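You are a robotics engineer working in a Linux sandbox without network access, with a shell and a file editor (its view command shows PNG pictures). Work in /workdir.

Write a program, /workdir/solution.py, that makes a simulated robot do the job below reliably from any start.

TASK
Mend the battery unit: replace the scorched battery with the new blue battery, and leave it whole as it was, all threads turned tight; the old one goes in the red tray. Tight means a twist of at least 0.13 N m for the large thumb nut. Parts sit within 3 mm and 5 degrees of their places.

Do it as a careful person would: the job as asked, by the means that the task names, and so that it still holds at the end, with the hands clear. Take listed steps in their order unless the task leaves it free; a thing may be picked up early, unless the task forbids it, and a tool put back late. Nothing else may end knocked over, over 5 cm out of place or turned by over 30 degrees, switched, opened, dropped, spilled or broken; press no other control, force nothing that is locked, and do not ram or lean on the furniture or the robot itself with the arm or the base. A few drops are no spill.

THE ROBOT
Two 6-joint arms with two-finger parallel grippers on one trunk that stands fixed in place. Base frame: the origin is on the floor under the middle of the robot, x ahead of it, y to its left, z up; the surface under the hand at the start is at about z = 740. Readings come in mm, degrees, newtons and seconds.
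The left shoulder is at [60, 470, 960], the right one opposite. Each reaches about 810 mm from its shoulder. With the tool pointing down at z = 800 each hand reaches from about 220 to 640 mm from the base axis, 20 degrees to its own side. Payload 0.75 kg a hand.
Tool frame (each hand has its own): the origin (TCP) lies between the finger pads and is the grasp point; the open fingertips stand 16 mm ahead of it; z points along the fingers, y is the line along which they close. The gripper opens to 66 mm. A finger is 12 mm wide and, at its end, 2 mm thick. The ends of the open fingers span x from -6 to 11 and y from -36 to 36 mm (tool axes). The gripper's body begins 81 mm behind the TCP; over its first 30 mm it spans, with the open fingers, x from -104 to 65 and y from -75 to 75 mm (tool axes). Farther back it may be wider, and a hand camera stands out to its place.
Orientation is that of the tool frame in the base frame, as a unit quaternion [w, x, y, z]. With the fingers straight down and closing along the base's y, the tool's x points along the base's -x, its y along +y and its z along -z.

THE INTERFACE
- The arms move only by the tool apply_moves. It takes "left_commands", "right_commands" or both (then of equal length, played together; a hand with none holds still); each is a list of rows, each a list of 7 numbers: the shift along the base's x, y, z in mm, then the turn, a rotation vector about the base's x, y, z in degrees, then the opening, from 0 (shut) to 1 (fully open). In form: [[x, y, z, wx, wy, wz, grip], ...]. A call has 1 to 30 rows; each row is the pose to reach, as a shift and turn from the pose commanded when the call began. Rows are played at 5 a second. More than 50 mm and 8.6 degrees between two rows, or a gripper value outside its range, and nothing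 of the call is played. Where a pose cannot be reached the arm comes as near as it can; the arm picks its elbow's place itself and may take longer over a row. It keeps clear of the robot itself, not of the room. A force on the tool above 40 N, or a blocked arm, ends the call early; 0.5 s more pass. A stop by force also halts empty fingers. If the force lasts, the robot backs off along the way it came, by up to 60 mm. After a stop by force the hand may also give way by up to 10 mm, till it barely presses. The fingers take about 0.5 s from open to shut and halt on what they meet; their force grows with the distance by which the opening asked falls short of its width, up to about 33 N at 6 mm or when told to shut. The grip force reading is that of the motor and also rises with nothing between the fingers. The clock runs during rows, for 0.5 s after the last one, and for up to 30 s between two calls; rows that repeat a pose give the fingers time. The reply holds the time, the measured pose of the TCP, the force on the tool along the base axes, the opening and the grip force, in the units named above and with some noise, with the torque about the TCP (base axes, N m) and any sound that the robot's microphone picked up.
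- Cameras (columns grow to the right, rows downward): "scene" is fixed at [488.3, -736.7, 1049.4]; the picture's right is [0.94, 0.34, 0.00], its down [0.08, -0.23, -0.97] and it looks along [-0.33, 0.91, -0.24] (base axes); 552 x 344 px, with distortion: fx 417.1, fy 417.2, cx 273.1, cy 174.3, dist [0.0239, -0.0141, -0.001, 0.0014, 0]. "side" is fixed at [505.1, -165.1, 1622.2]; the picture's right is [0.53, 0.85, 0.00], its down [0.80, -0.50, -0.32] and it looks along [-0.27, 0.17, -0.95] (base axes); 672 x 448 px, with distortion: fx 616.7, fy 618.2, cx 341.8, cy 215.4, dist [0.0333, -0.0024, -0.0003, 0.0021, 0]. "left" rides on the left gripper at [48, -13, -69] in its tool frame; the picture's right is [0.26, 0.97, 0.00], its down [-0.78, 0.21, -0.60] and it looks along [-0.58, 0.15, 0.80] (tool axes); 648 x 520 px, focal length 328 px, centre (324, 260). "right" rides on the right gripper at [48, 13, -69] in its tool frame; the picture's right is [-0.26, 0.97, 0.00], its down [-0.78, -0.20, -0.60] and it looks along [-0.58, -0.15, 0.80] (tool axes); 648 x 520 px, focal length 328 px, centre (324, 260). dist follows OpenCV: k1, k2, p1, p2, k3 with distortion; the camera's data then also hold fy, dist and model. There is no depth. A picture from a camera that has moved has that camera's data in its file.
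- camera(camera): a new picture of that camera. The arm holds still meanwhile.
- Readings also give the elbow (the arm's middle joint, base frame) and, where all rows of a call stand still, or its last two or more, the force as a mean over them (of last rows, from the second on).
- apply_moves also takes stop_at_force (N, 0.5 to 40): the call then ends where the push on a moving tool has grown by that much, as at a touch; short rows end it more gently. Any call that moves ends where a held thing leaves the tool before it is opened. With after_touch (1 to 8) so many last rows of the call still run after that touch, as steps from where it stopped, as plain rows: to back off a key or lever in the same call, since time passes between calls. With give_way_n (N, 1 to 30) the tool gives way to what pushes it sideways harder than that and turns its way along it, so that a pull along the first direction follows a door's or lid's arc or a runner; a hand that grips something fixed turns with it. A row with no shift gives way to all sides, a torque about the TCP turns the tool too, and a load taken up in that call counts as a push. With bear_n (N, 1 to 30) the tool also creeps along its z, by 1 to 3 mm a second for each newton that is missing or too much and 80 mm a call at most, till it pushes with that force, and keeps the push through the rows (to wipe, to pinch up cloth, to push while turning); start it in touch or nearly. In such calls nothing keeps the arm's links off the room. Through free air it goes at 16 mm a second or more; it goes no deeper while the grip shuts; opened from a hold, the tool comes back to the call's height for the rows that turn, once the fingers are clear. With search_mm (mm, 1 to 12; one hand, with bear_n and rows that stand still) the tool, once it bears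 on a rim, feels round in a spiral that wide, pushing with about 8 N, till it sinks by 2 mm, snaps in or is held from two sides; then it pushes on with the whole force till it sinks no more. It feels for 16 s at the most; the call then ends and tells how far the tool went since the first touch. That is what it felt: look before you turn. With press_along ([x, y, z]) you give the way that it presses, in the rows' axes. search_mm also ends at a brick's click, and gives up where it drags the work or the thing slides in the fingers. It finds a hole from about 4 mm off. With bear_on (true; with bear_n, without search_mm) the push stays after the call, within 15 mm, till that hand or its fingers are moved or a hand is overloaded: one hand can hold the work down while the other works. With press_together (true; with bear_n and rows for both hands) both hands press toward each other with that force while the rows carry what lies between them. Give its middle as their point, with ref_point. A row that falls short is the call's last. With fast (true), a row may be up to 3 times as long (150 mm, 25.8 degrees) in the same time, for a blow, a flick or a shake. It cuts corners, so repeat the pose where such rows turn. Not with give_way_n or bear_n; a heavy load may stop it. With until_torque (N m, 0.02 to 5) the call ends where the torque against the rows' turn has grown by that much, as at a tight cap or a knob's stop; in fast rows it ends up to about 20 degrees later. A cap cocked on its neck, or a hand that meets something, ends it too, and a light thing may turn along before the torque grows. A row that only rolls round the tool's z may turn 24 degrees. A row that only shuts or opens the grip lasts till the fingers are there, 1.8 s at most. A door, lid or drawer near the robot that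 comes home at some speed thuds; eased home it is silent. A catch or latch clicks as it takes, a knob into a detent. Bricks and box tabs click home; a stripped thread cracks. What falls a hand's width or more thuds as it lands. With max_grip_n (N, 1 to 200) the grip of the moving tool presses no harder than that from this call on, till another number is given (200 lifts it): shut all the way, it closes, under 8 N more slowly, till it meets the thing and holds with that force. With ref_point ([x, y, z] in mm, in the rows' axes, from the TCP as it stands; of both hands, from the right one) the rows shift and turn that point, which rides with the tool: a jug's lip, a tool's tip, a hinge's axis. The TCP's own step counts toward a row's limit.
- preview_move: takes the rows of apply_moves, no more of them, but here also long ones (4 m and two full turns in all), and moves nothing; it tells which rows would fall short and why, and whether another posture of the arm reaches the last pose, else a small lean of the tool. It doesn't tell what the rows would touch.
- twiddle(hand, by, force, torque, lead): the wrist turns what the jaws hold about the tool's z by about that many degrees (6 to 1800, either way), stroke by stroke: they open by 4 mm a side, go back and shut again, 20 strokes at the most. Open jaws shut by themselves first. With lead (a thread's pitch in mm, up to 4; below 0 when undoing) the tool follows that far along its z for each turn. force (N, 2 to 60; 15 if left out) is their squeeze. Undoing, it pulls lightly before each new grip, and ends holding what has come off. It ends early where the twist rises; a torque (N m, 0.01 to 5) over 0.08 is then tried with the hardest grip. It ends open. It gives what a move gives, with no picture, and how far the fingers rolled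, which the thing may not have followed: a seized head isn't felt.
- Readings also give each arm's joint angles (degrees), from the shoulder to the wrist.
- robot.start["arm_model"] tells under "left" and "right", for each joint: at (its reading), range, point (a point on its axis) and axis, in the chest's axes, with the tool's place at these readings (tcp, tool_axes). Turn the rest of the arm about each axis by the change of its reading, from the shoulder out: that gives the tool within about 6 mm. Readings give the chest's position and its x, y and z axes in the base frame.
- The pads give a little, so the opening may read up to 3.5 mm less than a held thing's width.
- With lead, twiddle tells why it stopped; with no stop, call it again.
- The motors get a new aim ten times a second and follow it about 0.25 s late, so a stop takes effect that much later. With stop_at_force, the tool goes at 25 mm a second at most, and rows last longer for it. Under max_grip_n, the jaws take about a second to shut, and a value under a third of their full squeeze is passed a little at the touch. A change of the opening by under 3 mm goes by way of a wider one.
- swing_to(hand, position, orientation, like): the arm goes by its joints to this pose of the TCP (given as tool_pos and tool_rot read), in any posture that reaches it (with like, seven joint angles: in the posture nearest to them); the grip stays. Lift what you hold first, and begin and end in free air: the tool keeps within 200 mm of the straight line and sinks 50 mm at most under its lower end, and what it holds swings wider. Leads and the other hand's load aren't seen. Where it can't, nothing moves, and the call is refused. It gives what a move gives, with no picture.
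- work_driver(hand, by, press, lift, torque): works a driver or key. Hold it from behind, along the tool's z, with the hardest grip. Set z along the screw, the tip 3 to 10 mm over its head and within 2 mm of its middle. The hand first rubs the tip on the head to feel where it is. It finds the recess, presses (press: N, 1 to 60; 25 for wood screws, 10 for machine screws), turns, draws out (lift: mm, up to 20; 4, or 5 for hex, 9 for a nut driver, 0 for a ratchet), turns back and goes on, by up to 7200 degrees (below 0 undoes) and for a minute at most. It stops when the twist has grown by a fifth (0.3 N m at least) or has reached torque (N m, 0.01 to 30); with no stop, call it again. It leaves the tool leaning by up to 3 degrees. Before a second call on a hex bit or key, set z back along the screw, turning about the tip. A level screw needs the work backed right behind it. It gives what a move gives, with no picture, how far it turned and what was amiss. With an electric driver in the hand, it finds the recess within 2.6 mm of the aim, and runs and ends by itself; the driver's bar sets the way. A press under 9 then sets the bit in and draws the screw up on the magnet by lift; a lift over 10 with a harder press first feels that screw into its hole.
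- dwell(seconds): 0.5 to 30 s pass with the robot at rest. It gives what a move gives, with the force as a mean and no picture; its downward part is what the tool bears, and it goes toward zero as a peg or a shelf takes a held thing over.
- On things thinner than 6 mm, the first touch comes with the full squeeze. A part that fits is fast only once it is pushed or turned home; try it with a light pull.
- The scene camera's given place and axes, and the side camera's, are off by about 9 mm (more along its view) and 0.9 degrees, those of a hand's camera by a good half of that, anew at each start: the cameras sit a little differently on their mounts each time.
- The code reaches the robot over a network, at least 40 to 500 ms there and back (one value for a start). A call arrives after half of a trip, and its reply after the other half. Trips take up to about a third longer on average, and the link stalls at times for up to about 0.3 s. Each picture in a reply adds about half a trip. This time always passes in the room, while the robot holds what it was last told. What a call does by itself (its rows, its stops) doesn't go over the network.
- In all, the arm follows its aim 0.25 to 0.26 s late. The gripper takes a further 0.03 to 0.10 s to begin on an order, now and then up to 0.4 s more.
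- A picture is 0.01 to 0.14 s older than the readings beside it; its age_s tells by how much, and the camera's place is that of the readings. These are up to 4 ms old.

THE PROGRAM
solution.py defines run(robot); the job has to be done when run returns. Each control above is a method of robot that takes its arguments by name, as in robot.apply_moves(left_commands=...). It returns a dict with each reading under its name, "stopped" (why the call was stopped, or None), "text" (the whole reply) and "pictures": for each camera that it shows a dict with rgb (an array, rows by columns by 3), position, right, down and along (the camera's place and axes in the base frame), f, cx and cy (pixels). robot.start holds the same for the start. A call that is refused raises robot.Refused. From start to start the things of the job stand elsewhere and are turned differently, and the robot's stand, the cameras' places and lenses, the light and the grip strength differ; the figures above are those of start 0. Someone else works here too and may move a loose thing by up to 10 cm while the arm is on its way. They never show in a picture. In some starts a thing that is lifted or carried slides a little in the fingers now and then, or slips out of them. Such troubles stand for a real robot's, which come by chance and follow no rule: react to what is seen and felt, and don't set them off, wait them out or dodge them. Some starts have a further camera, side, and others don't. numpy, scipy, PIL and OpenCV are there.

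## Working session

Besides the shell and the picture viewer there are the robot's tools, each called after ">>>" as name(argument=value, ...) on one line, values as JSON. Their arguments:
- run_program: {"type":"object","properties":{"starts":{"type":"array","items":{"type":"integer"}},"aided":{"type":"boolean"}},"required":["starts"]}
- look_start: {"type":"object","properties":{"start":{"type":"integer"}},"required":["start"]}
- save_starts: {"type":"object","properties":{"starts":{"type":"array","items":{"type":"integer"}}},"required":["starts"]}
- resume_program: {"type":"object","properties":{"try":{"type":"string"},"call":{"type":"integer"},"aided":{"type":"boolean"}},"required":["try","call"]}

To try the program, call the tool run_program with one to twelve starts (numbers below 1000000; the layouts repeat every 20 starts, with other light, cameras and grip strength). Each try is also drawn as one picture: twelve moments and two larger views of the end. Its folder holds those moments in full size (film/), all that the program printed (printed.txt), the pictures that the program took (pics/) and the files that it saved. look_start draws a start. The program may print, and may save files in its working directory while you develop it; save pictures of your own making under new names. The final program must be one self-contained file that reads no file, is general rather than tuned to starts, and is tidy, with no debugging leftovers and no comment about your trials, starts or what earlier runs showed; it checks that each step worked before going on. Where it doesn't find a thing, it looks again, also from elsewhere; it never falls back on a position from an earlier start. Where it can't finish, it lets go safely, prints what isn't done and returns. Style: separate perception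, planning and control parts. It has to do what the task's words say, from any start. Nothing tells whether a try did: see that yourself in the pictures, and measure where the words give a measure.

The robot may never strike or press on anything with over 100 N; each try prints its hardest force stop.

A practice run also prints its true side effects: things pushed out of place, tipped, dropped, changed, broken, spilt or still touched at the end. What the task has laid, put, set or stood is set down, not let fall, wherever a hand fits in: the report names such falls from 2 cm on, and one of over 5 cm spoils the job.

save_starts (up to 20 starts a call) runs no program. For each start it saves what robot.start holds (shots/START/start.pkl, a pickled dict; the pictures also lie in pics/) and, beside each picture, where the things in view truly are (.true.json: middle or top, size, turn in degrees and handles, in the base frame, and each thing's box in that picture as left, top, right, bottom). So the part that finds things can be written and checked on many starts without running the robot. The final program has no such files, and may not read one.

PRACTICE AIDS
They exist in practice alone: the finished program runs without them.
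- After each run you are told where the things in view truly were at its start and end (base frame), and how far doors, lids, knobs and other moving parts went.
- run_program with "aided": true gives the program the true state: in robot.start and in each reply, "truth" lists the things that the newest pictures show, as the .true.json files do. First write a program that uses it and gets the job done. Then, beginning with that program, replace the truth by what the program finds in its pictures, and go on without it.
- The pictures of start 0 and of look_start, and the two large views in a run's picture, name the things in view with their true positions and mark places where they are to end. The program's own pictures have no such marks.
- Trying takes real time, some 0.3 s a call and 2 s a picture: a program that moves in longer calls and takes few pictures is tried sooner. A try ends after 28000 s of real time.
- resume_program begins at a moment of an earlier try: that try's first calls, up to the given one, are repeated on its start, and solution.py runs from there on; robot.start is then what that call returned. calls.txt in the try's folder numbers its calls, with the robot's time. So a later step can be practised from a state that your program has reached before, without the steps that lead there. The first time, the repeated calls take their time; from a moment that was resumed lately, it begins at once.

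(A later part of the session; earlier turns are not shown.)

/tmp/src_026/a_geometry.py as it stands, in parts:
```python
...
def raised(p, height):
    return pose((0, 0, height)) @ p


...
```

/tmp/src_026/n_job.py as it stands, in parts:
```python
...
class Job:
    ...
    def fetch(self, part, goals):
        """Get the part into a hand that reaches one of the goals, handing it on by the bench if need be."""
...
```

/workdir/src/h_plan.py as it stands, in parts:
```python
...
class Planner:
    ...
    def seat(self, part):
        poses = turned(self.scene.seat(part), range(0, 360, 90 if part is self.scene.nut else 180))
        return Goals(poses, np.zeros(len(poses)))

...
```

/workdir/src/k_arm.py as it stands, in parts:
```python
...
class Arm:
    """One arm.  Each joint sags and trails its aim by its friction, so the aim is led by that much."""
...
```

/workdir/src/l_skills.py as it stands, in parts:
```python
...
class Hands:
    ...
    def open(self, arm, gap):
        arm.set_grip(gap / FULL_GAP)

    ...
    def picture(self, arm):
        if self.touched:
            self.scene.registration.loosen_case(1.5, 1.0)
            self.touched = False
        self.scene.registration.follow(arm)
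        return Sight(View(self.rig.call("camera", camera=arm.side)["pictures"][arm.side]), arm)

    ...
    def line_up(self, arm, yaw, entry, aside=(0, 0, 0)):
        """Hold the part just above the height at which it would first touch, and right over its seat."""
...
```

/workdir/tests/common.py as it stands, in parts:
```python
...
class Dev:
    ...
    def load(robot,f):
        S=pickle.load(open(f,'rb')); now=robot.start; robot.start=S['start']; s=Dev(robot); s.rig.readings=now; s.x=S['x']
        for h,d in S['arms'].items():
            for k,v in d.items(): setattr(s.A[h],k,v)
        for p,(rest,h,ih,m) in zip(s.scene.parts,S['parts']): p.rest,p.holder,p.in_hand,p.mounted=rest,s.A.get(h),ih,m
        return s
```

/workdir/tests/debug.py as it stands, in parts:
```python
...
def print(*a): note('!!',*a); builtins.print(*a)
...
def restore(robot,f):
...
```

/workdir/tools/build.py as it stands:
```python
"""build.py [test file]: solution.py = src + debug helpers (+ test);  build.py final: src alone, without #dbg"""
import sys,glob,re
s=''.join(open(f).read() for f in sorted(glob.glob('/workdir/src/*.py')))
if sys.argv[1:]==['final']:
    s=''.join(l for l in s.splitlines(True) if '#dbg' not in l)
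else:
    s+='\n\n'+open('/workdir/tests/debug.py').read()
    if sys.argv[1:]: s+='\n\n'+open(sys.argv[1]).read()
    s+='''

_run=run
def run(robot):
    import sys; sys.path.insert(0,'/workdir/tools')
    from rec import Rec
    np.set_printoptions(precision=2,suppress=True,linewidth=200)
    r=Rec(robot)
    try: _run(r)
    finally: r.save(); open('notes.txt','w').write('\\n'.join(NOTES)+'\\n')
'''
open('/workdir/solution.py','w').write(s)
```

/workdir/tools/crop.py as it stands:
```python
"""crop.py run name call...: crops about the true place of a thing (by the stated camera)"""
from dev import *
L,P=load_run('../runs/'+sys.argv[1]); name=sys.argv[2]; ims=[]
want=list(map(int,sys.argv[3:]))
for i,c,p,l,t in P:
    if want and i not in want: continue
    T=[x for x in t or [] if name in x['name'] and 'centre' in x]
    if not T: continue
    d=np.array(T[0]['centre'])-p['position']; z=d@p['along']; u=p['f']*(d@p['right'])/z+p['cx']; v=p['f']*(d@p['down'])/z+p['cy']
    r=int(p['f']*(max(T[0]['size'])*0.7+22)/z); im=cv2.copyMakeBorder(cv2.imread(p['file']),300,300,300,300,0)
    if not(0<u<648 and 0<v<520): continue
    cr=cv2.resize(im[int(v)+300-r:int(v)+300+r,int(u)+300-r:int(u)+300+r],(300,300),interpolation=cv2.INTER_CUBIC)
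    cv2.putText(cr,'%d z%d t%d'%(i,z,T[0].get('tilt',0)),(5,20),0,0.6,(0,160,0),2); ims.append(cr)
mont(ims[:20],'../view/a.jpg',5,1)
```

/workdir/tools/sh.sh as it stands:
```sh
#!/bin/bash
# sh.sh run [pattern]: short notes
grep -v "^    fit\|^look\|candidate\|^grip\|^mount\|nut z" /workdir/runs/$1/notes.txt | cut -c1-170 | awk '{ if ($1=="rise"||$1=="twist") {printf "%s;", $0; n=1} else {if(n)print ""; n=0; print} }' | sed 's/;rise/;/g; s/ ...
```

```bash
cd /workdir; for r in 028_start8 028_start12 028_start13; do echo "#### $r"; tools/sh.sh $r | cut -c1-600 | grep -v "^at \|^in hand\|^down"; done;  for r in 028_start9 028_start10 028_start11; do echo "#### $r"; tools/sh.sh $r | cut -c1-700 | grep  "^park\|^fetch\|^pass\|^rise\|^on stud"; done
```

```text
#### 028_start8
== look over the bench 0 call 0 t 0.00
== take off the thumb nut 0 call 17 t 28.10
rise 0.25; 0.73; 1.49; 2.30; 2.99; 3.67; 4.47;
pull 8.65
pull seen 8.74
park thumb nut [-100.  -70.    6.] -179.83 113.47
== take off the clamp bar 0 call 92 t 197.00
park clamp bar [  70. -170.    5.] -0.24 198.63
== lay the scorched battery in the tray 0 call 109 t 233.30
fetch scorched battery right False 19 roll 126.00
stopped stopped in row 11 (right hand): the held thing left the tool; the commanded pose is now the measured one 0.00
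!! Trying to lay the scorched battery in the tray: the scorched battery has slipped out of the fingers.
== lay the scorched battery in the tray 1 call 122 t 261.00
fetch scorched battery right False 20 roll 128.00
== put in the new battery 0 call 144 t 312.30
fetch new battery left True 55 roll -69.00
park new battery [-110.    20.     9.5] 91.21 55.03
stopped stopped in row 20 (left hand): the held thing left the tool; the commanded pose is now the measured one 0.00
!! Trying to put in the new battery: the new battery has slipped out of the fingers.
== put in the new battery 1 call 159 t 351.20
fetch new battery right False 19 roll 23.00
line up [ 0.34  0.27 -0.8   0.2  -0.21 -0.18]
pass 9.60 (0 0 0) ([-0.35 -0.84  4.14] 0.58 0.05)
home 2.97 ([ 0.04 -0.65  3.82] 0.63 0.39)
seated ([-0.47  0.02 -0.06] 0.37 0.15)
== put on the clamp bar 0 call 184 t 409.40
fetch clamp bar right False 36 roll 55.00
line up [-0.07  0.25 -1.79  0.1  -0.01 -0.14]
pass 17.00 (0 0 0) ([-0.21  0.61 15.79] 0.22 0.11)
pass 17.00 (1.50 0 0.70) ([ 0.93 -0.8  16.54] 0.53 0.60)
pass 17.00 (-1.50 0 -0.70) ([ 0.11  1.16 11.95] 0.16 -0.60)
pass 8.00 (0 0 0) ([0.4  1.3  4.73] 0.24 -0.19)
home 0.00 ([0.49 1.39 0.1 ] 0.29 -0.14)
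seated ([-0.18  0.51  0.8 ] 1.22 -0.13)
== put on the thumb nut 0 call 220 t 484.30
fetch thumb nut right False 1 roll 31.00
stopped stopped in row 9 (right hand): the held thing left the tool; the commanded pose is now the measured one 0.00
!! Trying to put on the thumb nut: the thumb nut has slipped out of the fingers.
== put on the thumb nut 1 call 229 t 503.70
!! Trying to put on the thumb nut: no hand can bring the thumb nut to its place.
== put on the thumb nut 2 call 232 t 510.80
!! Trying to put on the thumb nut: no hand can bring the thumb nut to its place.
== put on the thumb nut 3 call 232 t 510.80
!! Trying to put on the thumb nut: no hand can bring the thumb nut to its place.
== put on the thumb nut 4 call 232 t 510.80
!! Trying to put on the thumb nut: no hand can bring the thumb nut to its place.
== put on the thumb nut 5 call 232 t 510.80
!! Trying to put on the thumb nut: no hand can bring the thumb nut to its place.
!! Not done: put on the thumb nut; turn the thumb nut tight.
#### 028_start12
== look over the bench 0 call 0 t 0.00
== take off the thumb nut 0 call 17 t 26.40
rise 0.52; 1.10; 1.64; 2.61; 3.26; 4.04;
pull 0.18
rise 4.61;
pull 6.17
pull seen 6.37
park thumb nut [-10. 140.   6.] -89.90 71.76
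== take off the clamp bar 0 call 90 t 180.30
park clamp bar [-50. 170.   5.] 0.41 128.68
== lay the scorched battery in the tray 0 call 109 t 219.00
fetch scorched battery right False 28 roll 119.00
== put in the new battery 0 call 130 t 264.40
fetch new battery left False 52 roll 15.00
!! Trying to put in the new battery: the new battery has been moved.
== put in the new battery 1 call 135 t 277.30
fetch new battery left False 91 roll 7.00
line up [ 0.81 -1.56  1.23 -2.34  1.17 -0.22]
line up [-0.68 -0.17  1.02 -1.39  0.87  0.01]
pass 9.60 (0 0 0) ([-0.39  0.73  5.48] 0.46 0.19)
home 4.29 ([-0.29  0.63  5.48] 0.46 0.19)
seated ([-0.08  0.17  0.39] 0.46 0.13)
== put on the clamp bar 0 call 167 t 341.50
fetch clamp bar left False 2 roll -36.00
stopped stopped in row 7 (left hand): the held thing left the tool; the commanded pose is now the measured one 0.00
!! Trying to put on the clamp bar: the clamp bar has slipped out of the fingers.
== put on the clamp bar 1 call 177 t 363.00
fetch clamp bar left False 2 roll -39.00
line up [ 0.04  0.14  1.94 -0.2  -0.25  0.02]
pass 17.00 (0 0 0) ([-0.81  0.68  9.44] 0.42 -0.22)
pass 8.00 (0 0 0) ([-0.58  0.54  0.9 ] 0.45 0.12)
home 0.00 ([-0.17 -0.21  0.21] 0.29 0.02)
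seated ([-0.27 -0.19  0.73] 1.08 0.29)
== put on the thumb nut 0 call 200 t 409.60
fetch thumb nut left False 1 roll 6.00
line up [ 0.59 -0.28  0.92  0.75  0.95  0.23]
on stud [ 0.87 -1.85  4.64]
pull 0.13
== turn the thumb nut tight 0 call 230 t 471.60
rise 3.41; 2.28; -74 0.08 0.09 21.30; -81 0.03 0.08 21.30; -110 0.09 0.09 21.30; -116 0.07 0.07 21.30; -131 0.11 0.11 21.30; -137 0.02 0.02 21.30; 1.64; -59 0.07 0.08 22.70; -65 0.07 0.08 22.70; -71 0.07 0.09 22.70; -77 0.04 0.07 22.70; -107 0.10 0.10 22.70; -113 0.10 0.10 22.70; -119 0.07 0.12 22.70; -125 0.07 0.12 22.70; -131 0.09 0.09 22.70; -137 0.08 0.08 22.40; -143 0.05 0.05 21.30; 1.14; -104 0.08 0.08 21.30; -110 0.06 0.06 21.30; -125 0.07 0.07 21.30; -140 0.07 0.07 21.30; -155 0.02 0.02 21.30; 0.46; -74 0.11 0.11 23.00; -80 0.12 0.12 23.00; -86 0.12 0.12 23.00; -92 0.10 0.10 23.00; -98
!! The thumb nut is tight at about 0.29 N m.
!! The battery unit is mended.
#### 028_start13
== look over the bench 0 call 0 t 0.00
== take off the thumb nut 0 call 17 t 26.30
rise 0.34; 0.72; 1.57; 2.17; 2.86; 3.74; 4.24;
pull 7.15
pull seen 7.30
park thumb nut [  0. 140.   6.] -90.03 71.08
== take off the clamp bar 0 call 91 t 185.40
park clamp bar [ 30. 210.   5.] 30.00 86.42
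== lay the scorched battery in the tray 0 call 107 t 220.40
fetch scorched battery right False 3 roll 123.00
stopped stopped in row 12 (right hand): the held thing left the tool; the commanded pose is now the measured one 0.00
!! Trying to lay the scorched battery in the tray: the scorched battery has slipped out of the fingers.
== lay the scorched battery in the tray 1 call 126 t 260.40
!! Trying to lay the scorched battery in the tray: the scorched battery is nowhere to be seen.
== lay the scorched battery in the tray 2 call 168 t 352.60
!! Trying to lay the scorched battery in the tray: the scorched battery is nowhere to be seen.
== lay the scorched battery in the tray 3 call 208 t 443.40
!! Trying to lay the scorched battery in the tray: the scorched battery is nowhere to be seen.
== lay the scorched battery in the tray 4 call 248 t 533.80
!! Trying to lay the scorched battery in the tray: the scorched battery is nowhere to be seen.
== lay the scorched battery in the tray 5 call 288 t 625.40
!! Trying to lay the scorched battery in the tray: the scorched battery is nowhere to be seen.
!! Not done: lay the scorched battery in the tray; put in the new battery; put on the clamp bar; put on the thumb nut; turn the thumb nut tight.
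#### 028_start9
rise 0.02; 1.00; 1.20; 1.87; 2.69; 3.67; 4.44;
park thumb nut [-110.  -30.    6.] -90.00 639.35
park clamp bar [-110. -150.    5.] 0.23 655.42
fetch scorched battery right False 24 roll 135.00
fetch new battery left True 92 roll -82.00
park new battery [-110.    60.     9.5] 80.11 91.85
fetch new battery right False 70 roll -157.00
pass 9.60 (0 0 0) ([-0.49 -0.56  3.38] 0.24 0.19)
fetch clamp bar right False 582 roll 47.00
pass 17.00 (0 0 0) ([-1.27  0.36  6.99] 0.21 -0.03)
pass 8.00 (0 0 0) ([-0.91  0.39  0.59] 0.30 -0.08)
fetch thumb nut right False 579 roll 36.00
on stud [-1.05 -0.7   4.69]
rise 4.65; 3.97; 3.25; 2.64; 2.04; 1.38; -104 0.06 0.09 21.20; -119 0.11 0.11 21.20; -125 0.11 0.13 21.20; -131 0.13 0.18 21.20; -136 0.18 0.21 21.20; -142 0.21 0.27 21.20; -148 0.25 0.27 21.20; -154 0.32 0.38 21.20; 0.72;
#### 028_start10
rise 0.24; 0.80; 1.55; 2.35; 3.30; 3.82; 4.55;
park thumb nut [-100.   80.    6.] -90.02 117.46
park clamp bar [-30. 160.   5.] 60.12 130.77
fetch scorched battery right False 26 roll 127.00
fetch new battery left True 65 roll -73.00
park new battery [-110.     0.     9.5] 102.36 69.31
fetch new battery right False 19 roll 38.00
pass 9.60 (0 0 0) ([0.04 0.47 5.72] 0.14 -0.01)
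fetch clamp bar left False 67 roll 13.00
pass 17.00 (0 0 0) ([-0.58 -0.85 11.58] 0.11 0.14)
pass 8.00 (0 0 0) ([-0.62 -0.92  2.25] 0.17 0.08)
fetch thumb nut left False 56 roll -34.00
on stud [0.29 0.37 3.6 ]
rise 3.99; 3.44; 2.81; 1.84; 1.17; 0.58; -74 0.09 0.17 21.10; -80 0.16 0.16 21.10; -86 0.21 0.24 21.10; -92 0.25 0.25 21.10; -97 0.30 0.30 21.10; -0.34;
#### 028_start11
rise 0.06; 0.73; 1.20; 1.73; 2.97; 3.61; 4.28;
park thumb nut [-110.  -30.    6.] -89.98 641.12
park clamp bar [  70. -170.    5.] 0.48 751.34
fetch scorched battery right False 24 roll 135.00
fetch new battery left True 109 roll 160.00
park new battery [-110.    50.     9.5] 96.83 85.63
fetch new battery right False 62 roll -140.00
pass 9.60 (0 0 0) ([ 0.2  -0.41  3.63] 0.09 -0.04)
fetch clamp bar right False 615 roll 61.00
pass 17.00 (0 0 0) ([-1.06  1.05 10.66] 0.09 0.06)
pass 8.00 (0 0 0) ([-0.76  0.94  2.76] 0.09 -0.14)
fetch thumb nut right False 582 roll 36.00
on stud [1.59 1.22 4.89]
rise 3.66; 3.37; 2.80; 2.07; 1.29; 0.32; -0.38; 151 0.11 0.22 21.30; 145 0.23 0.32 21.30; 139 0.20 0.31 21.60; 132 0.08 0.13 21.60; 128 0.28 0.30 21.60; 122 0.38 0.43 21.30; -0.14;
```

View /workdir/runs/028_start13/film.png

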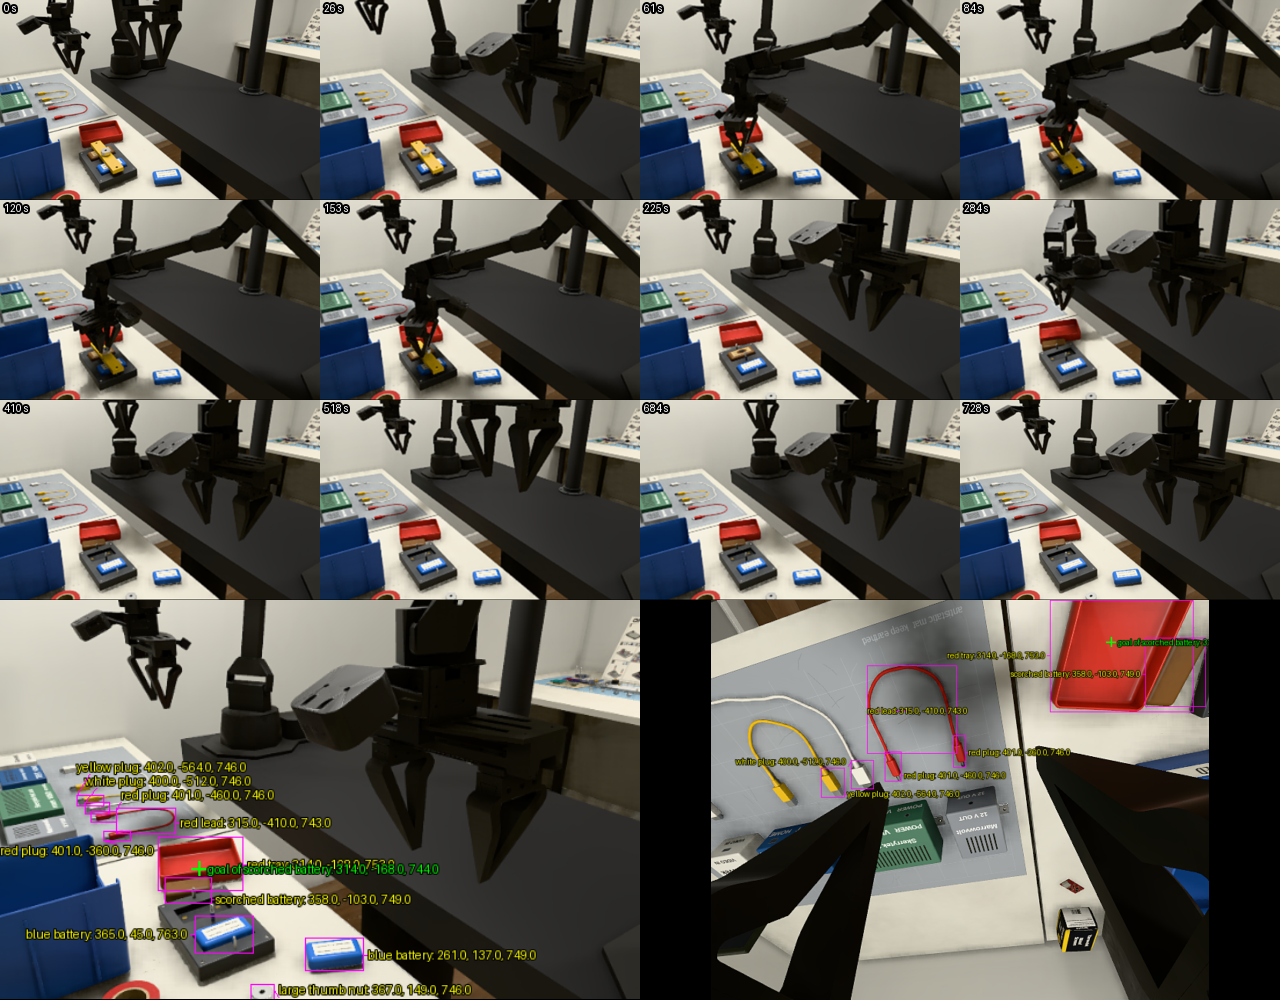

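```bash
cd /workdir; cat > tools/slips.py <<'E'
"""slips.py run...: the calls around each slip and the true state after it"""
import pickle,sys,numpy as np
for run in sys.argv[1:]:
    L=pickle.load(open('/workdir/runs/'+run+'/log.pkl','rb'))
    for i,(n,k,r) in enumerate(L):
        if r.get('stopped') and ('left the tool' in r['stopped'] or 'force' in r['stopped']):
            side='left' if 'left hand' in r['stopped'] else 'right'
            j=i
            while j>0 and not (L[j][1].get('max_grip_n')): j-=1
            print('##',run,i,r['stopped'][:70],'| gripped at call',j,'t',L[j][2].get('time_s'),'pos',L[j][2].get(side+'_tool_pos'),'| stop t',r['time_s'],'pos',r[side+'_tool_pos'])
            for m in range(j+1,i+1):
                if L[m][0]!='camera': print('     ',m,len(L[m][1].get(side+'_commands',[])),L[m][2]['time_s'],L[m][2][side+'_tool_pos'],L[m][2][side+'_finger_gap'])
            before={}
            for m in range(i,0,-1):
                if L[m][0]=='camera':
                    before={(t['name']):t for t in L[m][2].get('truth') or [] if 'centre' in t}; break
            for m in range(i,min(i+12,len(L))):
                if L[m][0]=='camera':
                    for t in L[m][2].get('truth') or []:
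                        if 'centre' in t and any(w in t['name'] for w in('battery','nut','clamp','tray')) and (t.get('tilt') or t['name'] in before and np.abs(np.array(before[t['name']]['centre'])-t['centre']).max()>3): print('   ->',m,t['name'],t['centre'],t['yaw'],'tilt',t.get('tilt'))
                    break
E
python3 tools/slips.py 027_start6 027_start7 028_start8 028_start12 028_start13
```

```text
## 027_start6 85 stopped in row 27 (right hand): the held thing left the tool; the comm | gripped at call 77 t 148.2 pos [364.9, -90.7, 805.1] | stop t 166.9 pos [394.6, -205.9, 795.2]
      78 3 149.4 [364.9, -90.6, 805.1] 22.8
      79 17 153.5 [365.3, -90.5, 805.6] 22.8
      80 5 155.2 [367.0, -87.8, 811.0] 22.8
      82 11 158.4 [367.3, -88.2, 825.6] 22.8
      83 7 160.4 [366.7, -89.0, 815.2] 22.8
      85 30 166.9 [394.6, -205.9, 795.2] 0.0
   -> 90 blue battery [365.0, -56.0, 763.0] -90.0 tilt 0
   -> 90 large thumb nut [385.0, -220.0, 751.0] -78.0 tilt 90
## 027_start7 119 stopped in row 8 (right hand): the held thing left the tool; the comma | gripped at call 117 t 243.8 pos [343.5, -117.4, 781.3] | stop t 249.0 pos [343.1, -116.9, 823.8]
      118 10 246.6 [343.6, -117.5, 795.4] 36.0
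      119 11 249.0 [343.1, -116.9, 823.8] 0.0
   -> 124 blue battery [364.0, -56.0, 763.0] -90.0 tilt 0
   -> 124 scorched battery [361.0, -125.0, 769.0] -88.0 tilt 9
## 027_start7 175 stopped in row 8 (right hand): the held thing left the tool; the comma | gripped at call 171 t 371.8 pos [274.0, 38.3, 763.5] | stop t 380.3 pos [264.7, 32.2, 821.3]
      172 10 374.6 [273.6, 37.6, 774.2] 36.0
      173 10 377.4 [272.7, 36.0, 794.4] 36.0
      175 30 380.3 [264.7, 32.2, 821.3] 0.0
   -> 181 blue battery [364.0, -56.0, 763.0] -90.0 tilt 0
   -> 181 blue battery [272.0, 20.0, 749.0] -41.0 tilt 0
## 027_start7 212 stopped in row 14 (right hand): the held thing left the tool; the comm | gripped at call 208 t 453.8 pos [424.6, -265.1, 758.5] | stop t 463.4 pos [361.9, -91.3, 812.3]
      209 10 456.6 [424.0, -265.0, 773.2] 27.3
      210 9 459.2 [424.8, -264.0, 795.2] 27.3
      212 17 463.4 [361.9, -91.3, 812.3] 0.0
   -> 216 blue battery [364.0, -56.0, 763.0] -90.0 tilt 0
   -> 216 yellow clamp bar [399.0, -178.0, 767.0] -85.0 tilt 17
## 028_start8 121 stopped in row 11 (right hand): the held thing left the tool; the comm | gripped at call 119 t 254.1 pos [347.8, -75.1, 776.4] | stop t 259.9 pos [347.0, -76.4, 822.0]
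      120 10 256.9 [347.3, -75.3, 790.4] 36.2
      121 11 259.9 [347.0, -76.4, 822.0] 0.0
   -> 126 blue battery [365.0, -6.0, 763.0] -90.0 tilt 0
   -> 126 scorched battery [356.0, -73.0, 769.0] -90.0 tilt 10
## 028_start8 158 stopped in row 20 (left hand): the held thing left the tool; the comma | gripped at call 154 t 339.0 pos [326.5, 145.6, 760.7] | stop t 350.1 pos [257.1, -37.5, 795.1]
      155 10 341.8 [326.8, 144.6, 776.5] 36.4
      156 9 344.5 [328.2, 142.9, 796.6] 36.4
      158 20 350.1 [257.1, -37.5, 795.1] 0.0
   -> 164 blue battery [365.0, -6.0, 763.0] -90.0 tilt 0
   -> 164 blue battery [259.0, -7.0, 749.0] 0.0 tilt 0
## 028_start8 228 stopped in row 9 (right hand): the held thing left the tool; the comma | gripped at call 226 t 497.0 pos [268.5, -110.4, 755.7] | stop t 502.6 pos [270.9, -108.2, 793.6]
      227 10 499.9 [270.0, -109.5, 772.5] 21.4
      228 9 502.6 [270.9, -108.2, 793.6] 0.0
   -> 232 blue battery [366.0, -4.0, 763.0] -90.0 tilt 0
   -> 232 large thumb nut [224.0, -103.0, 746.0] 69.0 tilt 180
## 028_start12 107 stopped in row 1 (left hand): the force on the tool passed its limit a | gripped at call 99 t 199.6 pos [317.4, 15.3, 791.4] | stop t 216.2 pos [264.3, 186.9, 757.3]
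      100 10 202.3 [317.0, 16.6, 803.3] 27.4
      101 8 204.7 [316.7, 17.2, 815.3] 27.4
      103 16 209.4 [266.5, 185.4, 797.2] 27.4
      105 9 212.4 [264.3, 188.2, 768.9] 27.4
      106 10 215.2 [265.7, 187.2, 757.9] 27.4
      107 1 216.2 [264.3, 186.9, 757.3] 32.5
   -> 109 blue battery [314.0, 46.0, 763.0] -90.0 tilt 0
   -> 109 yellow clamp bar [264.0, 182.0, 745.0] -89.0 tilt 0
## 028_start12 176 stopped in row 7 (left hand): the held thing left the tool; the comman | gripped at call 174 t 357.1 pos [265.4, 187.7, 758.6] | stop t 362.0 pos [266.9, 185.1, 796.4]
      175 10 359.9 [265.8, 186.4, 776.6] 27.4
      176 8 362.0 [266.9, 185.1, 796.4] 0.0
   -> 180 blue battery [314.0, 46.0, 763.0] -90.0 tilt 0
## 028_start13 125 stopped in row 12 (right hand): the held thing left the tool; the comm | gripped at call 121 t 250.2 pos [348.7, -24.2, 782.2] | stop t 259.5 pos [312.1, -132.3, 809.8]
      122 10 252.9 [348.5, -24.4, 795.0] 36.3
      123 11 255.9 [348.2, -24.7, 825.2] 36.3
      125 16 259.5 [312.1, -132.3, 809.8] 0.0
   -> 130 blue battery [365.0, 45.0, 763.0] -90.0 tilt 0
   -> 130 scorched battery [358.0, -103.0, 749.0] 72.0 tilt 180
   -> 130 red tray [314.0, -168.0, 753.0] -107.0 tilt 0
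```

```bash
cd /workdir/tools; python3 crop.py 028_start13 scorched $(seq 105 150)
```

```text
(no output)
```

View /workdir/view/a.jpg

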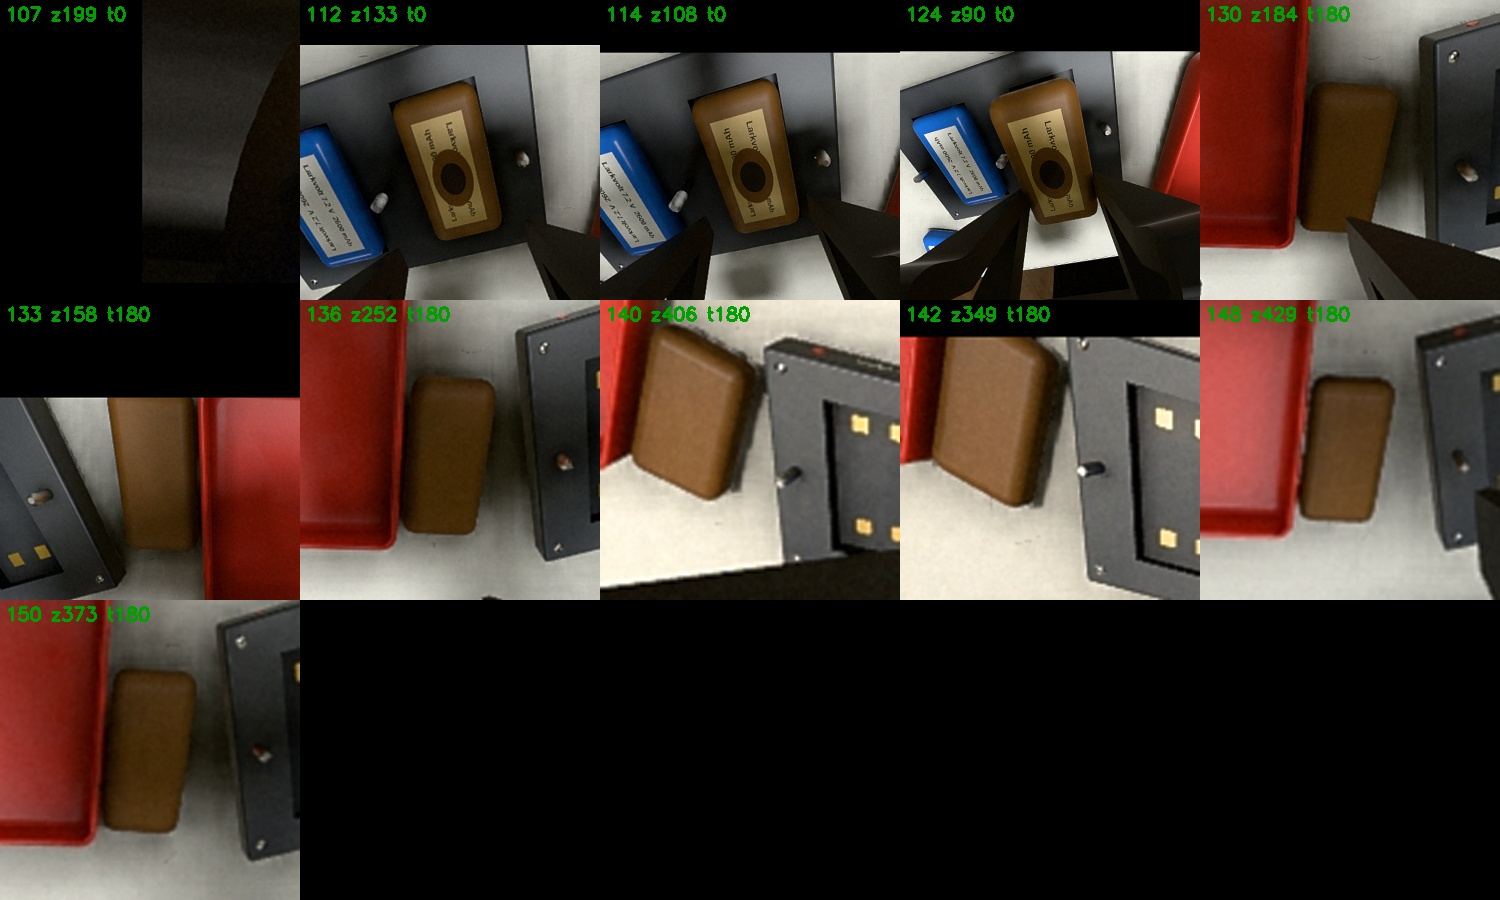

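```bash
cd /workdir/tools; python3 crop.py 028_start8 nut $(seq 218 233); cd ..; cat > tests/s3.py <<'E'
def truth(h,name):
    for n,k,r in reversed(h.rig.robot.log):
        for t in r.get('truth') or []:
            if name in t['name'] and 'centre' in t: return t
def run(robot):
    job=restore(robot,'/workdir/runs/028_start8/snap_220.pkl'); h=job.hands; sc=job.scene; part=sc.nut
    old=Arm.set_grip
    def sg(self,opening,**o):
        if 'max_grip_n' in o: o['max_grip_n']=6
        return old(self,opening,**o)
    Arm.set_grip=sg
    try:
        move=job.fetch(part,job.planner.seat(part)); h.line_up(move.arm,0,7)
    except Trouble as t: print(t)
    arm=job.arms[1]; h.open(arm,44); h.move(arm,raised(arm.tool,60)); h.picture(arm); print(truth(h,'nut'))
E
python3 tools/build.py tests/s3.py
```

```text
(no output)
```

View /workdir/view/a.jpg

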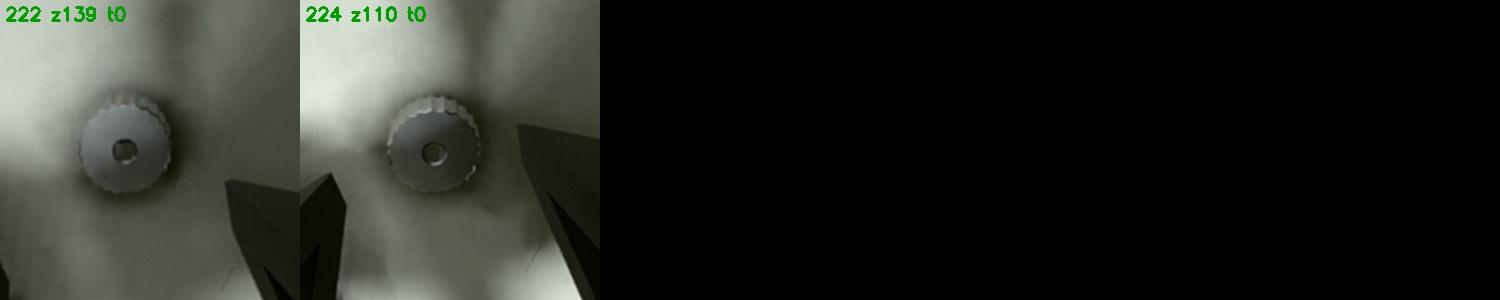

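>>> resume_program(try="028_start8", call=220, aided=true)

```text
start 8: the program ran to its end; ended at 513 s after 14 calls; force stops 0; side effects: none; picture: runs/029_start8/film.png
truly, at the start (base frame, mm): blue battery middle [365.0, -6.0, 763.0], turned -90.0 degrees; blue battery middle [335.0, 160.0, 749.0], turned -28.0 degrees; yellow clamp bar middle [365.0, -40.0, 778.0], turned -90.0 degrees; large thumb nut middle [365.0, -40.0, 789.0], turned -90.0 degrees; scorched battery middle [365.0, -74.0, 763.0], turned -90.0 degrees; red tray top [331.0, -219.0, 744.0], turned -76.0 degrees; red tray middle [331.0, -219.0, 753.0], turned -76.0 degrees; battery unit case middle [365.0, -40.0, 765.0], turned -90.0 degrees; red plug middle [401.0, -410.0, 746.0], turned -90.0 degrees; parts bin middle [590.0, -100.0, 802.0], turned -90.0 degrees; pencil middle [585.0, -245.0, 744.0], turned 8.0 degrees; red lead middle [315.0, -460.0, 743.0]; insulating tape middle [495.0, 40.0, 749.0], turned -90.0 degrees; red plug middle [401.0, -510.0, 746.0], turned -90.0 degrees; used adapter board middle [645.0, -85.0, 748.0], turned -104.0 degrees; used adapter board middle [678.0, -120.0, 748.0], turned -82.0 degrees
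truly, at the end (base frame, mm): blue battery middle [366.0, -4.0, 763.0], turned -90.0 degrees; blue battery middle [365.0, -72.0, 763.0], turned 90.0 degrees; yellow clamp bar middle [366.0, -38.0, 778.0], turned -91.0 degrees; large thumb nut middle [299.0, -144.0, 746.0], turned -14.0 degrees; scorched battery middle [333.0, -217.0, 753.0], turned -91.0 degrees; red tray top [331.0, -219.0, 744.0], turned -76.0 degrees; battery unit case middle [366.0, -38.0, 765.0], turned -91.0 degrees; red tray middle [331.0, -219.0, 753.0], turned -76.0 degrees; insulating tape middle [495.0, 40.0, 749.0], turned -90.0 degrees; cell tester's contact clip middle [515.0, 333.0, 770.0], turned to -0.0 degrees (shut 0.0, open 100.0); tester's TEST key middle [525.0, 307.0, 764.0], slid to -0.0 (shut 0.0, open 2.0); parts bin middle [590.0, -100.0, 802.0], turned -90.0 degrees; red plug middle [401.0, -410.0, 746.0], turned -90.0 degrees; cell tester middle [545.0, 330.0, 754.0], turned -96.0 degrees; small circuit board middle [500.0, 470.0, 744.0], turned -83.0 degrees; pencil middle [585.0, -245.0, 744.0], turned 8.0 degrees
truly, parts that move: cell tester's contact clip turns from 0 (shut) to 100 (open) degrees: -0 at the start, -0 to -0 on the way, -0 at the end; tester's TEST key slides from 0 (shut) to 2 (open) mm: -0 at the start, -0 to -0 on the way, -0 at the end; cell charger's contact clip turns from 0 (shut) to 100 (open) degrees: -0 at the start, -0 to -0 on the way, -0 at the end
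the thumb nut has slipped out of the fingers
{'name': 'large thumb nut', 'centre': [299.0, -144.0, 746.0], 'size': [24.0, 24.0, 12.0], 'yaw': -14.0, 'tilt': 0, 'foot_top_z': [740.0, 752.0]}
```

```bash
cd /workdir; ls; wc -l src/*.py; ls runs | tail -30; cat src/a_geometry.py src/b_shapes.py
```

```text
pics
runs
shots
solution.py
src
start0
tests
tools
view
  115 src/a_geometry.py
   40 src/b_shapes.py
  201 src/c_view.py
  122 src/d_fit.py
  165 src/e_models.py
  367 src/f_scene.py
  137 src/h_plan.py
  259 src/k_arm.py
  313 src/l_skills.py
  154 src/m_thread.py
  129 src/n_job.py
 2002 total
014_start0
015_start0
015_start4
016_start0
017_start0
018_start0
019_start0
020_start0
021_start0
022_start1
022_start19
022_start4
022_start5
023_start1
023_start19
023_start4
024_start1
025_start1
026_start1
027_start2
027_start3
027_start6
027_start7
028_start10
028_start11
028_start12
028_start13
028_start8
028_start9
029_start8
"""Mend the battery unit: take off the thumb nut and the clamp bar, swap the scorched battery
for the new one, then put the bar back and turn the nut tight.

Lengths are in mm and angles in degrees; a pose is a 4 x 4 matrix.  The arms are soft and their
readings are some degrees off, so every grasp and every fit is aimed with the hand's own camera.
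"""
from collections import namedtuple
from functools import cached_property

import cv2
import numpy as np
from scipy.spatial import ConvexHull
from scipy.spatial.transform import Rotation


# ======================================================================================
# Geometry
# ======================================================================================

def turn(vector):
    """Rotation matrix of a rotation vector."""
    return cv2.Rodrigues(np.radians(np.array(vector, float)))[0]


def turn_vector(matrix):
    return Rotation.from_matrix(matrix[:3, :3]).as_rotvec(degrees=True)


def pose(position=(0, 0, 0), rotation=np.eye(3)):
    result = np.eye(4)
    result[:3, :3], result[:3, 3] = rotation, position
    return result


def level_pose(x, y, z, yaw=0.0):
    return pose((x, y, z), turn((0, 0, yaw)))


def hand_pose(position, yaw=0.0):
    """The tool pointing straight down; at yaw 0 it closes along y with its camera toward -x."""
    return pose(position, turn((0, 0, yaw)) @ np.diag([-1.0, 1.0, -1.0]))


def inverse(p):
    return np.linalg.inv(p)


def carry(p, points):
    """Points of the frame p, in the frame that p is given in."""
    return np.asarray(points, float) @ p[:3, :3].T + p[:3, 3]


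def nudged(p, step):
    """The pose after a shift and a turn (six numbers) along its own axes."""
    return p @ pose(step[:3], turn(step[3:]))


def offset(start, end):
    """The step that takes start to end by nudged()."""
    between = inverse(start) @ end
    return np.r_[between[:3, 3], turn_vector(between)]


def moved(p, step):
    """The pose after a shift and a turn about its origin along the outer axes."""
    return pose(p[:3, 3] + step[:3], turn(step[3:]) @ p[:3, :3])


def motion(start, end):
    """The step that takes start to end by moved()."""
    return np.r_[end[:3, 3] - start[:3, 3], turn_vector(end[:3, :3] @ start[:3, :3].T)]


def raised(p, height):
    return pose((0, 0, height)) @ p


def yaw_of(p):
    return np.degrees(np.arctan2(p[1, 0], p[0, 0]))


def tilt_of(p):
    """Angle between the frame's z and the vertical line."""
    return np.degrees(np.arccos(min(1.0, abs(p[2, 2]))))


def unit(vectors):
    vectors = np.asarray(vectors, float)
    return vectors / np.maximum(np.linalg.norm(vectors, axis=-1, keepdims=True), 1e-9)


def length(vector):
    return float(np.linalg.norm(vector))


def wrap(angle, period=360.0):
    return (angle + period / 2) % period - period / 2


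def ramp(values, start, end):
    """0 at start and before it, 1 at end and beyond it."""
    return np.clip((values - start) / (end - start), 0, 1)


def plan_grid(centre, half, step, z):
    """Level points around the centre: rows along x, columns along y."""
    xs, ys = (centre[k] + np.arange(-(half[k] // step), half[k] // step + 1) * step for k in (0, 1))
    return np.stack([*np.meshgrid(xs, ys, indexing="ij"), np.full((len(xs), len(ys)), z)], -1)


def outside(p, points, half, rounding=0.0):
    """Seen from above, how far the points lie outside a rounded rectangle in the frame p."""
    local = np.abs((points[..., :2] - p[:2, 3]) @ turn((0, 0, yaw_of(p)))[:2, :2]) - half[:2] + rounding
    x, y = local[..., 0], local[..., 1]
    return np.hypot(np.maximum(x, 0), np.maximum(y, 0)) + np.minimum(np.maximum(x, y), 0) - rounding


# ======================================================================================
# What the parts and the hands measure
# ======================================================================================

BENCH = 740.0

# The case's frame lies on the bench under the stud, y along the bar.
CASE_HALF = np.array([50.05, 76.15, 11.8])
CASE_ROUNDING = 1.6
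DECK = 23.6
CASE_SCREW = np.array([44.0, 70.0, 24.5])
POCKET_Y = 34.0
POCKET_HALF = np.array([34.8, 19.3])
POCKET_FLOOR = 14.0
STUD_TOP, STUD_RADIUS = 50.0, 3.0
PIN_Y, PIN_TOP, PIN_RADIUS = 66.0, 41.0, 2.0

# The frames of the loose parts lie in their middles.
BATTERY_HALF = np.array([34.0, 18.5, 9.5])
BATTERY_ROUNDING = 6.1
LABEL_HALF = np.array([25.2, 11.1])
BAR_HALF = np.array([14.0, 74.0, 5.0])
BAR_HOLE, BAR_END_HOLE = 3.5, 2.85
NUT_RADIUS, NUT_RIM, NUT_HALF_HEIGHT, NUT_HOLE = 12.0, 11.7, 6.0, 3.0
THREAD_PITCH, THREAD_LENGTH = 0.8, 5.0
TRAY_HALF = np.array([62.5, 52.5, 13.0])
TRAY_WALL = 4.0

# A finger's tip in the tool frame, and how the finger widens behind it, per mm.
TIP_Z, TIP_X, TIP_THICKNESS = 16.0, (-1.17, 8.56), 2.17
FLARE_X, FLARE_INNER, FLARE_OUTER = (-0.36, 0.205), 0.1, 0.432
FULL_GAP = 66.0

# The lowest corners of the hand's camera and body in the tool frame, and the robot's own platform.
HAND_CORNERS = np.array([(80, -25, -55), (80, 25, -55), (50, 0, -55), (55, -60, -81), (55, 60, -81),
                         (0, -75, -81), (0, 75, -81), (-60, -60, -81), (-60, 60, -81),
                         (-104, -30, -81), (-104, 30, -81), (-75, 0, -81)], float)
PLATFORM_FRONT, PLATFORM_TOP = 170.0, 835.0
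```

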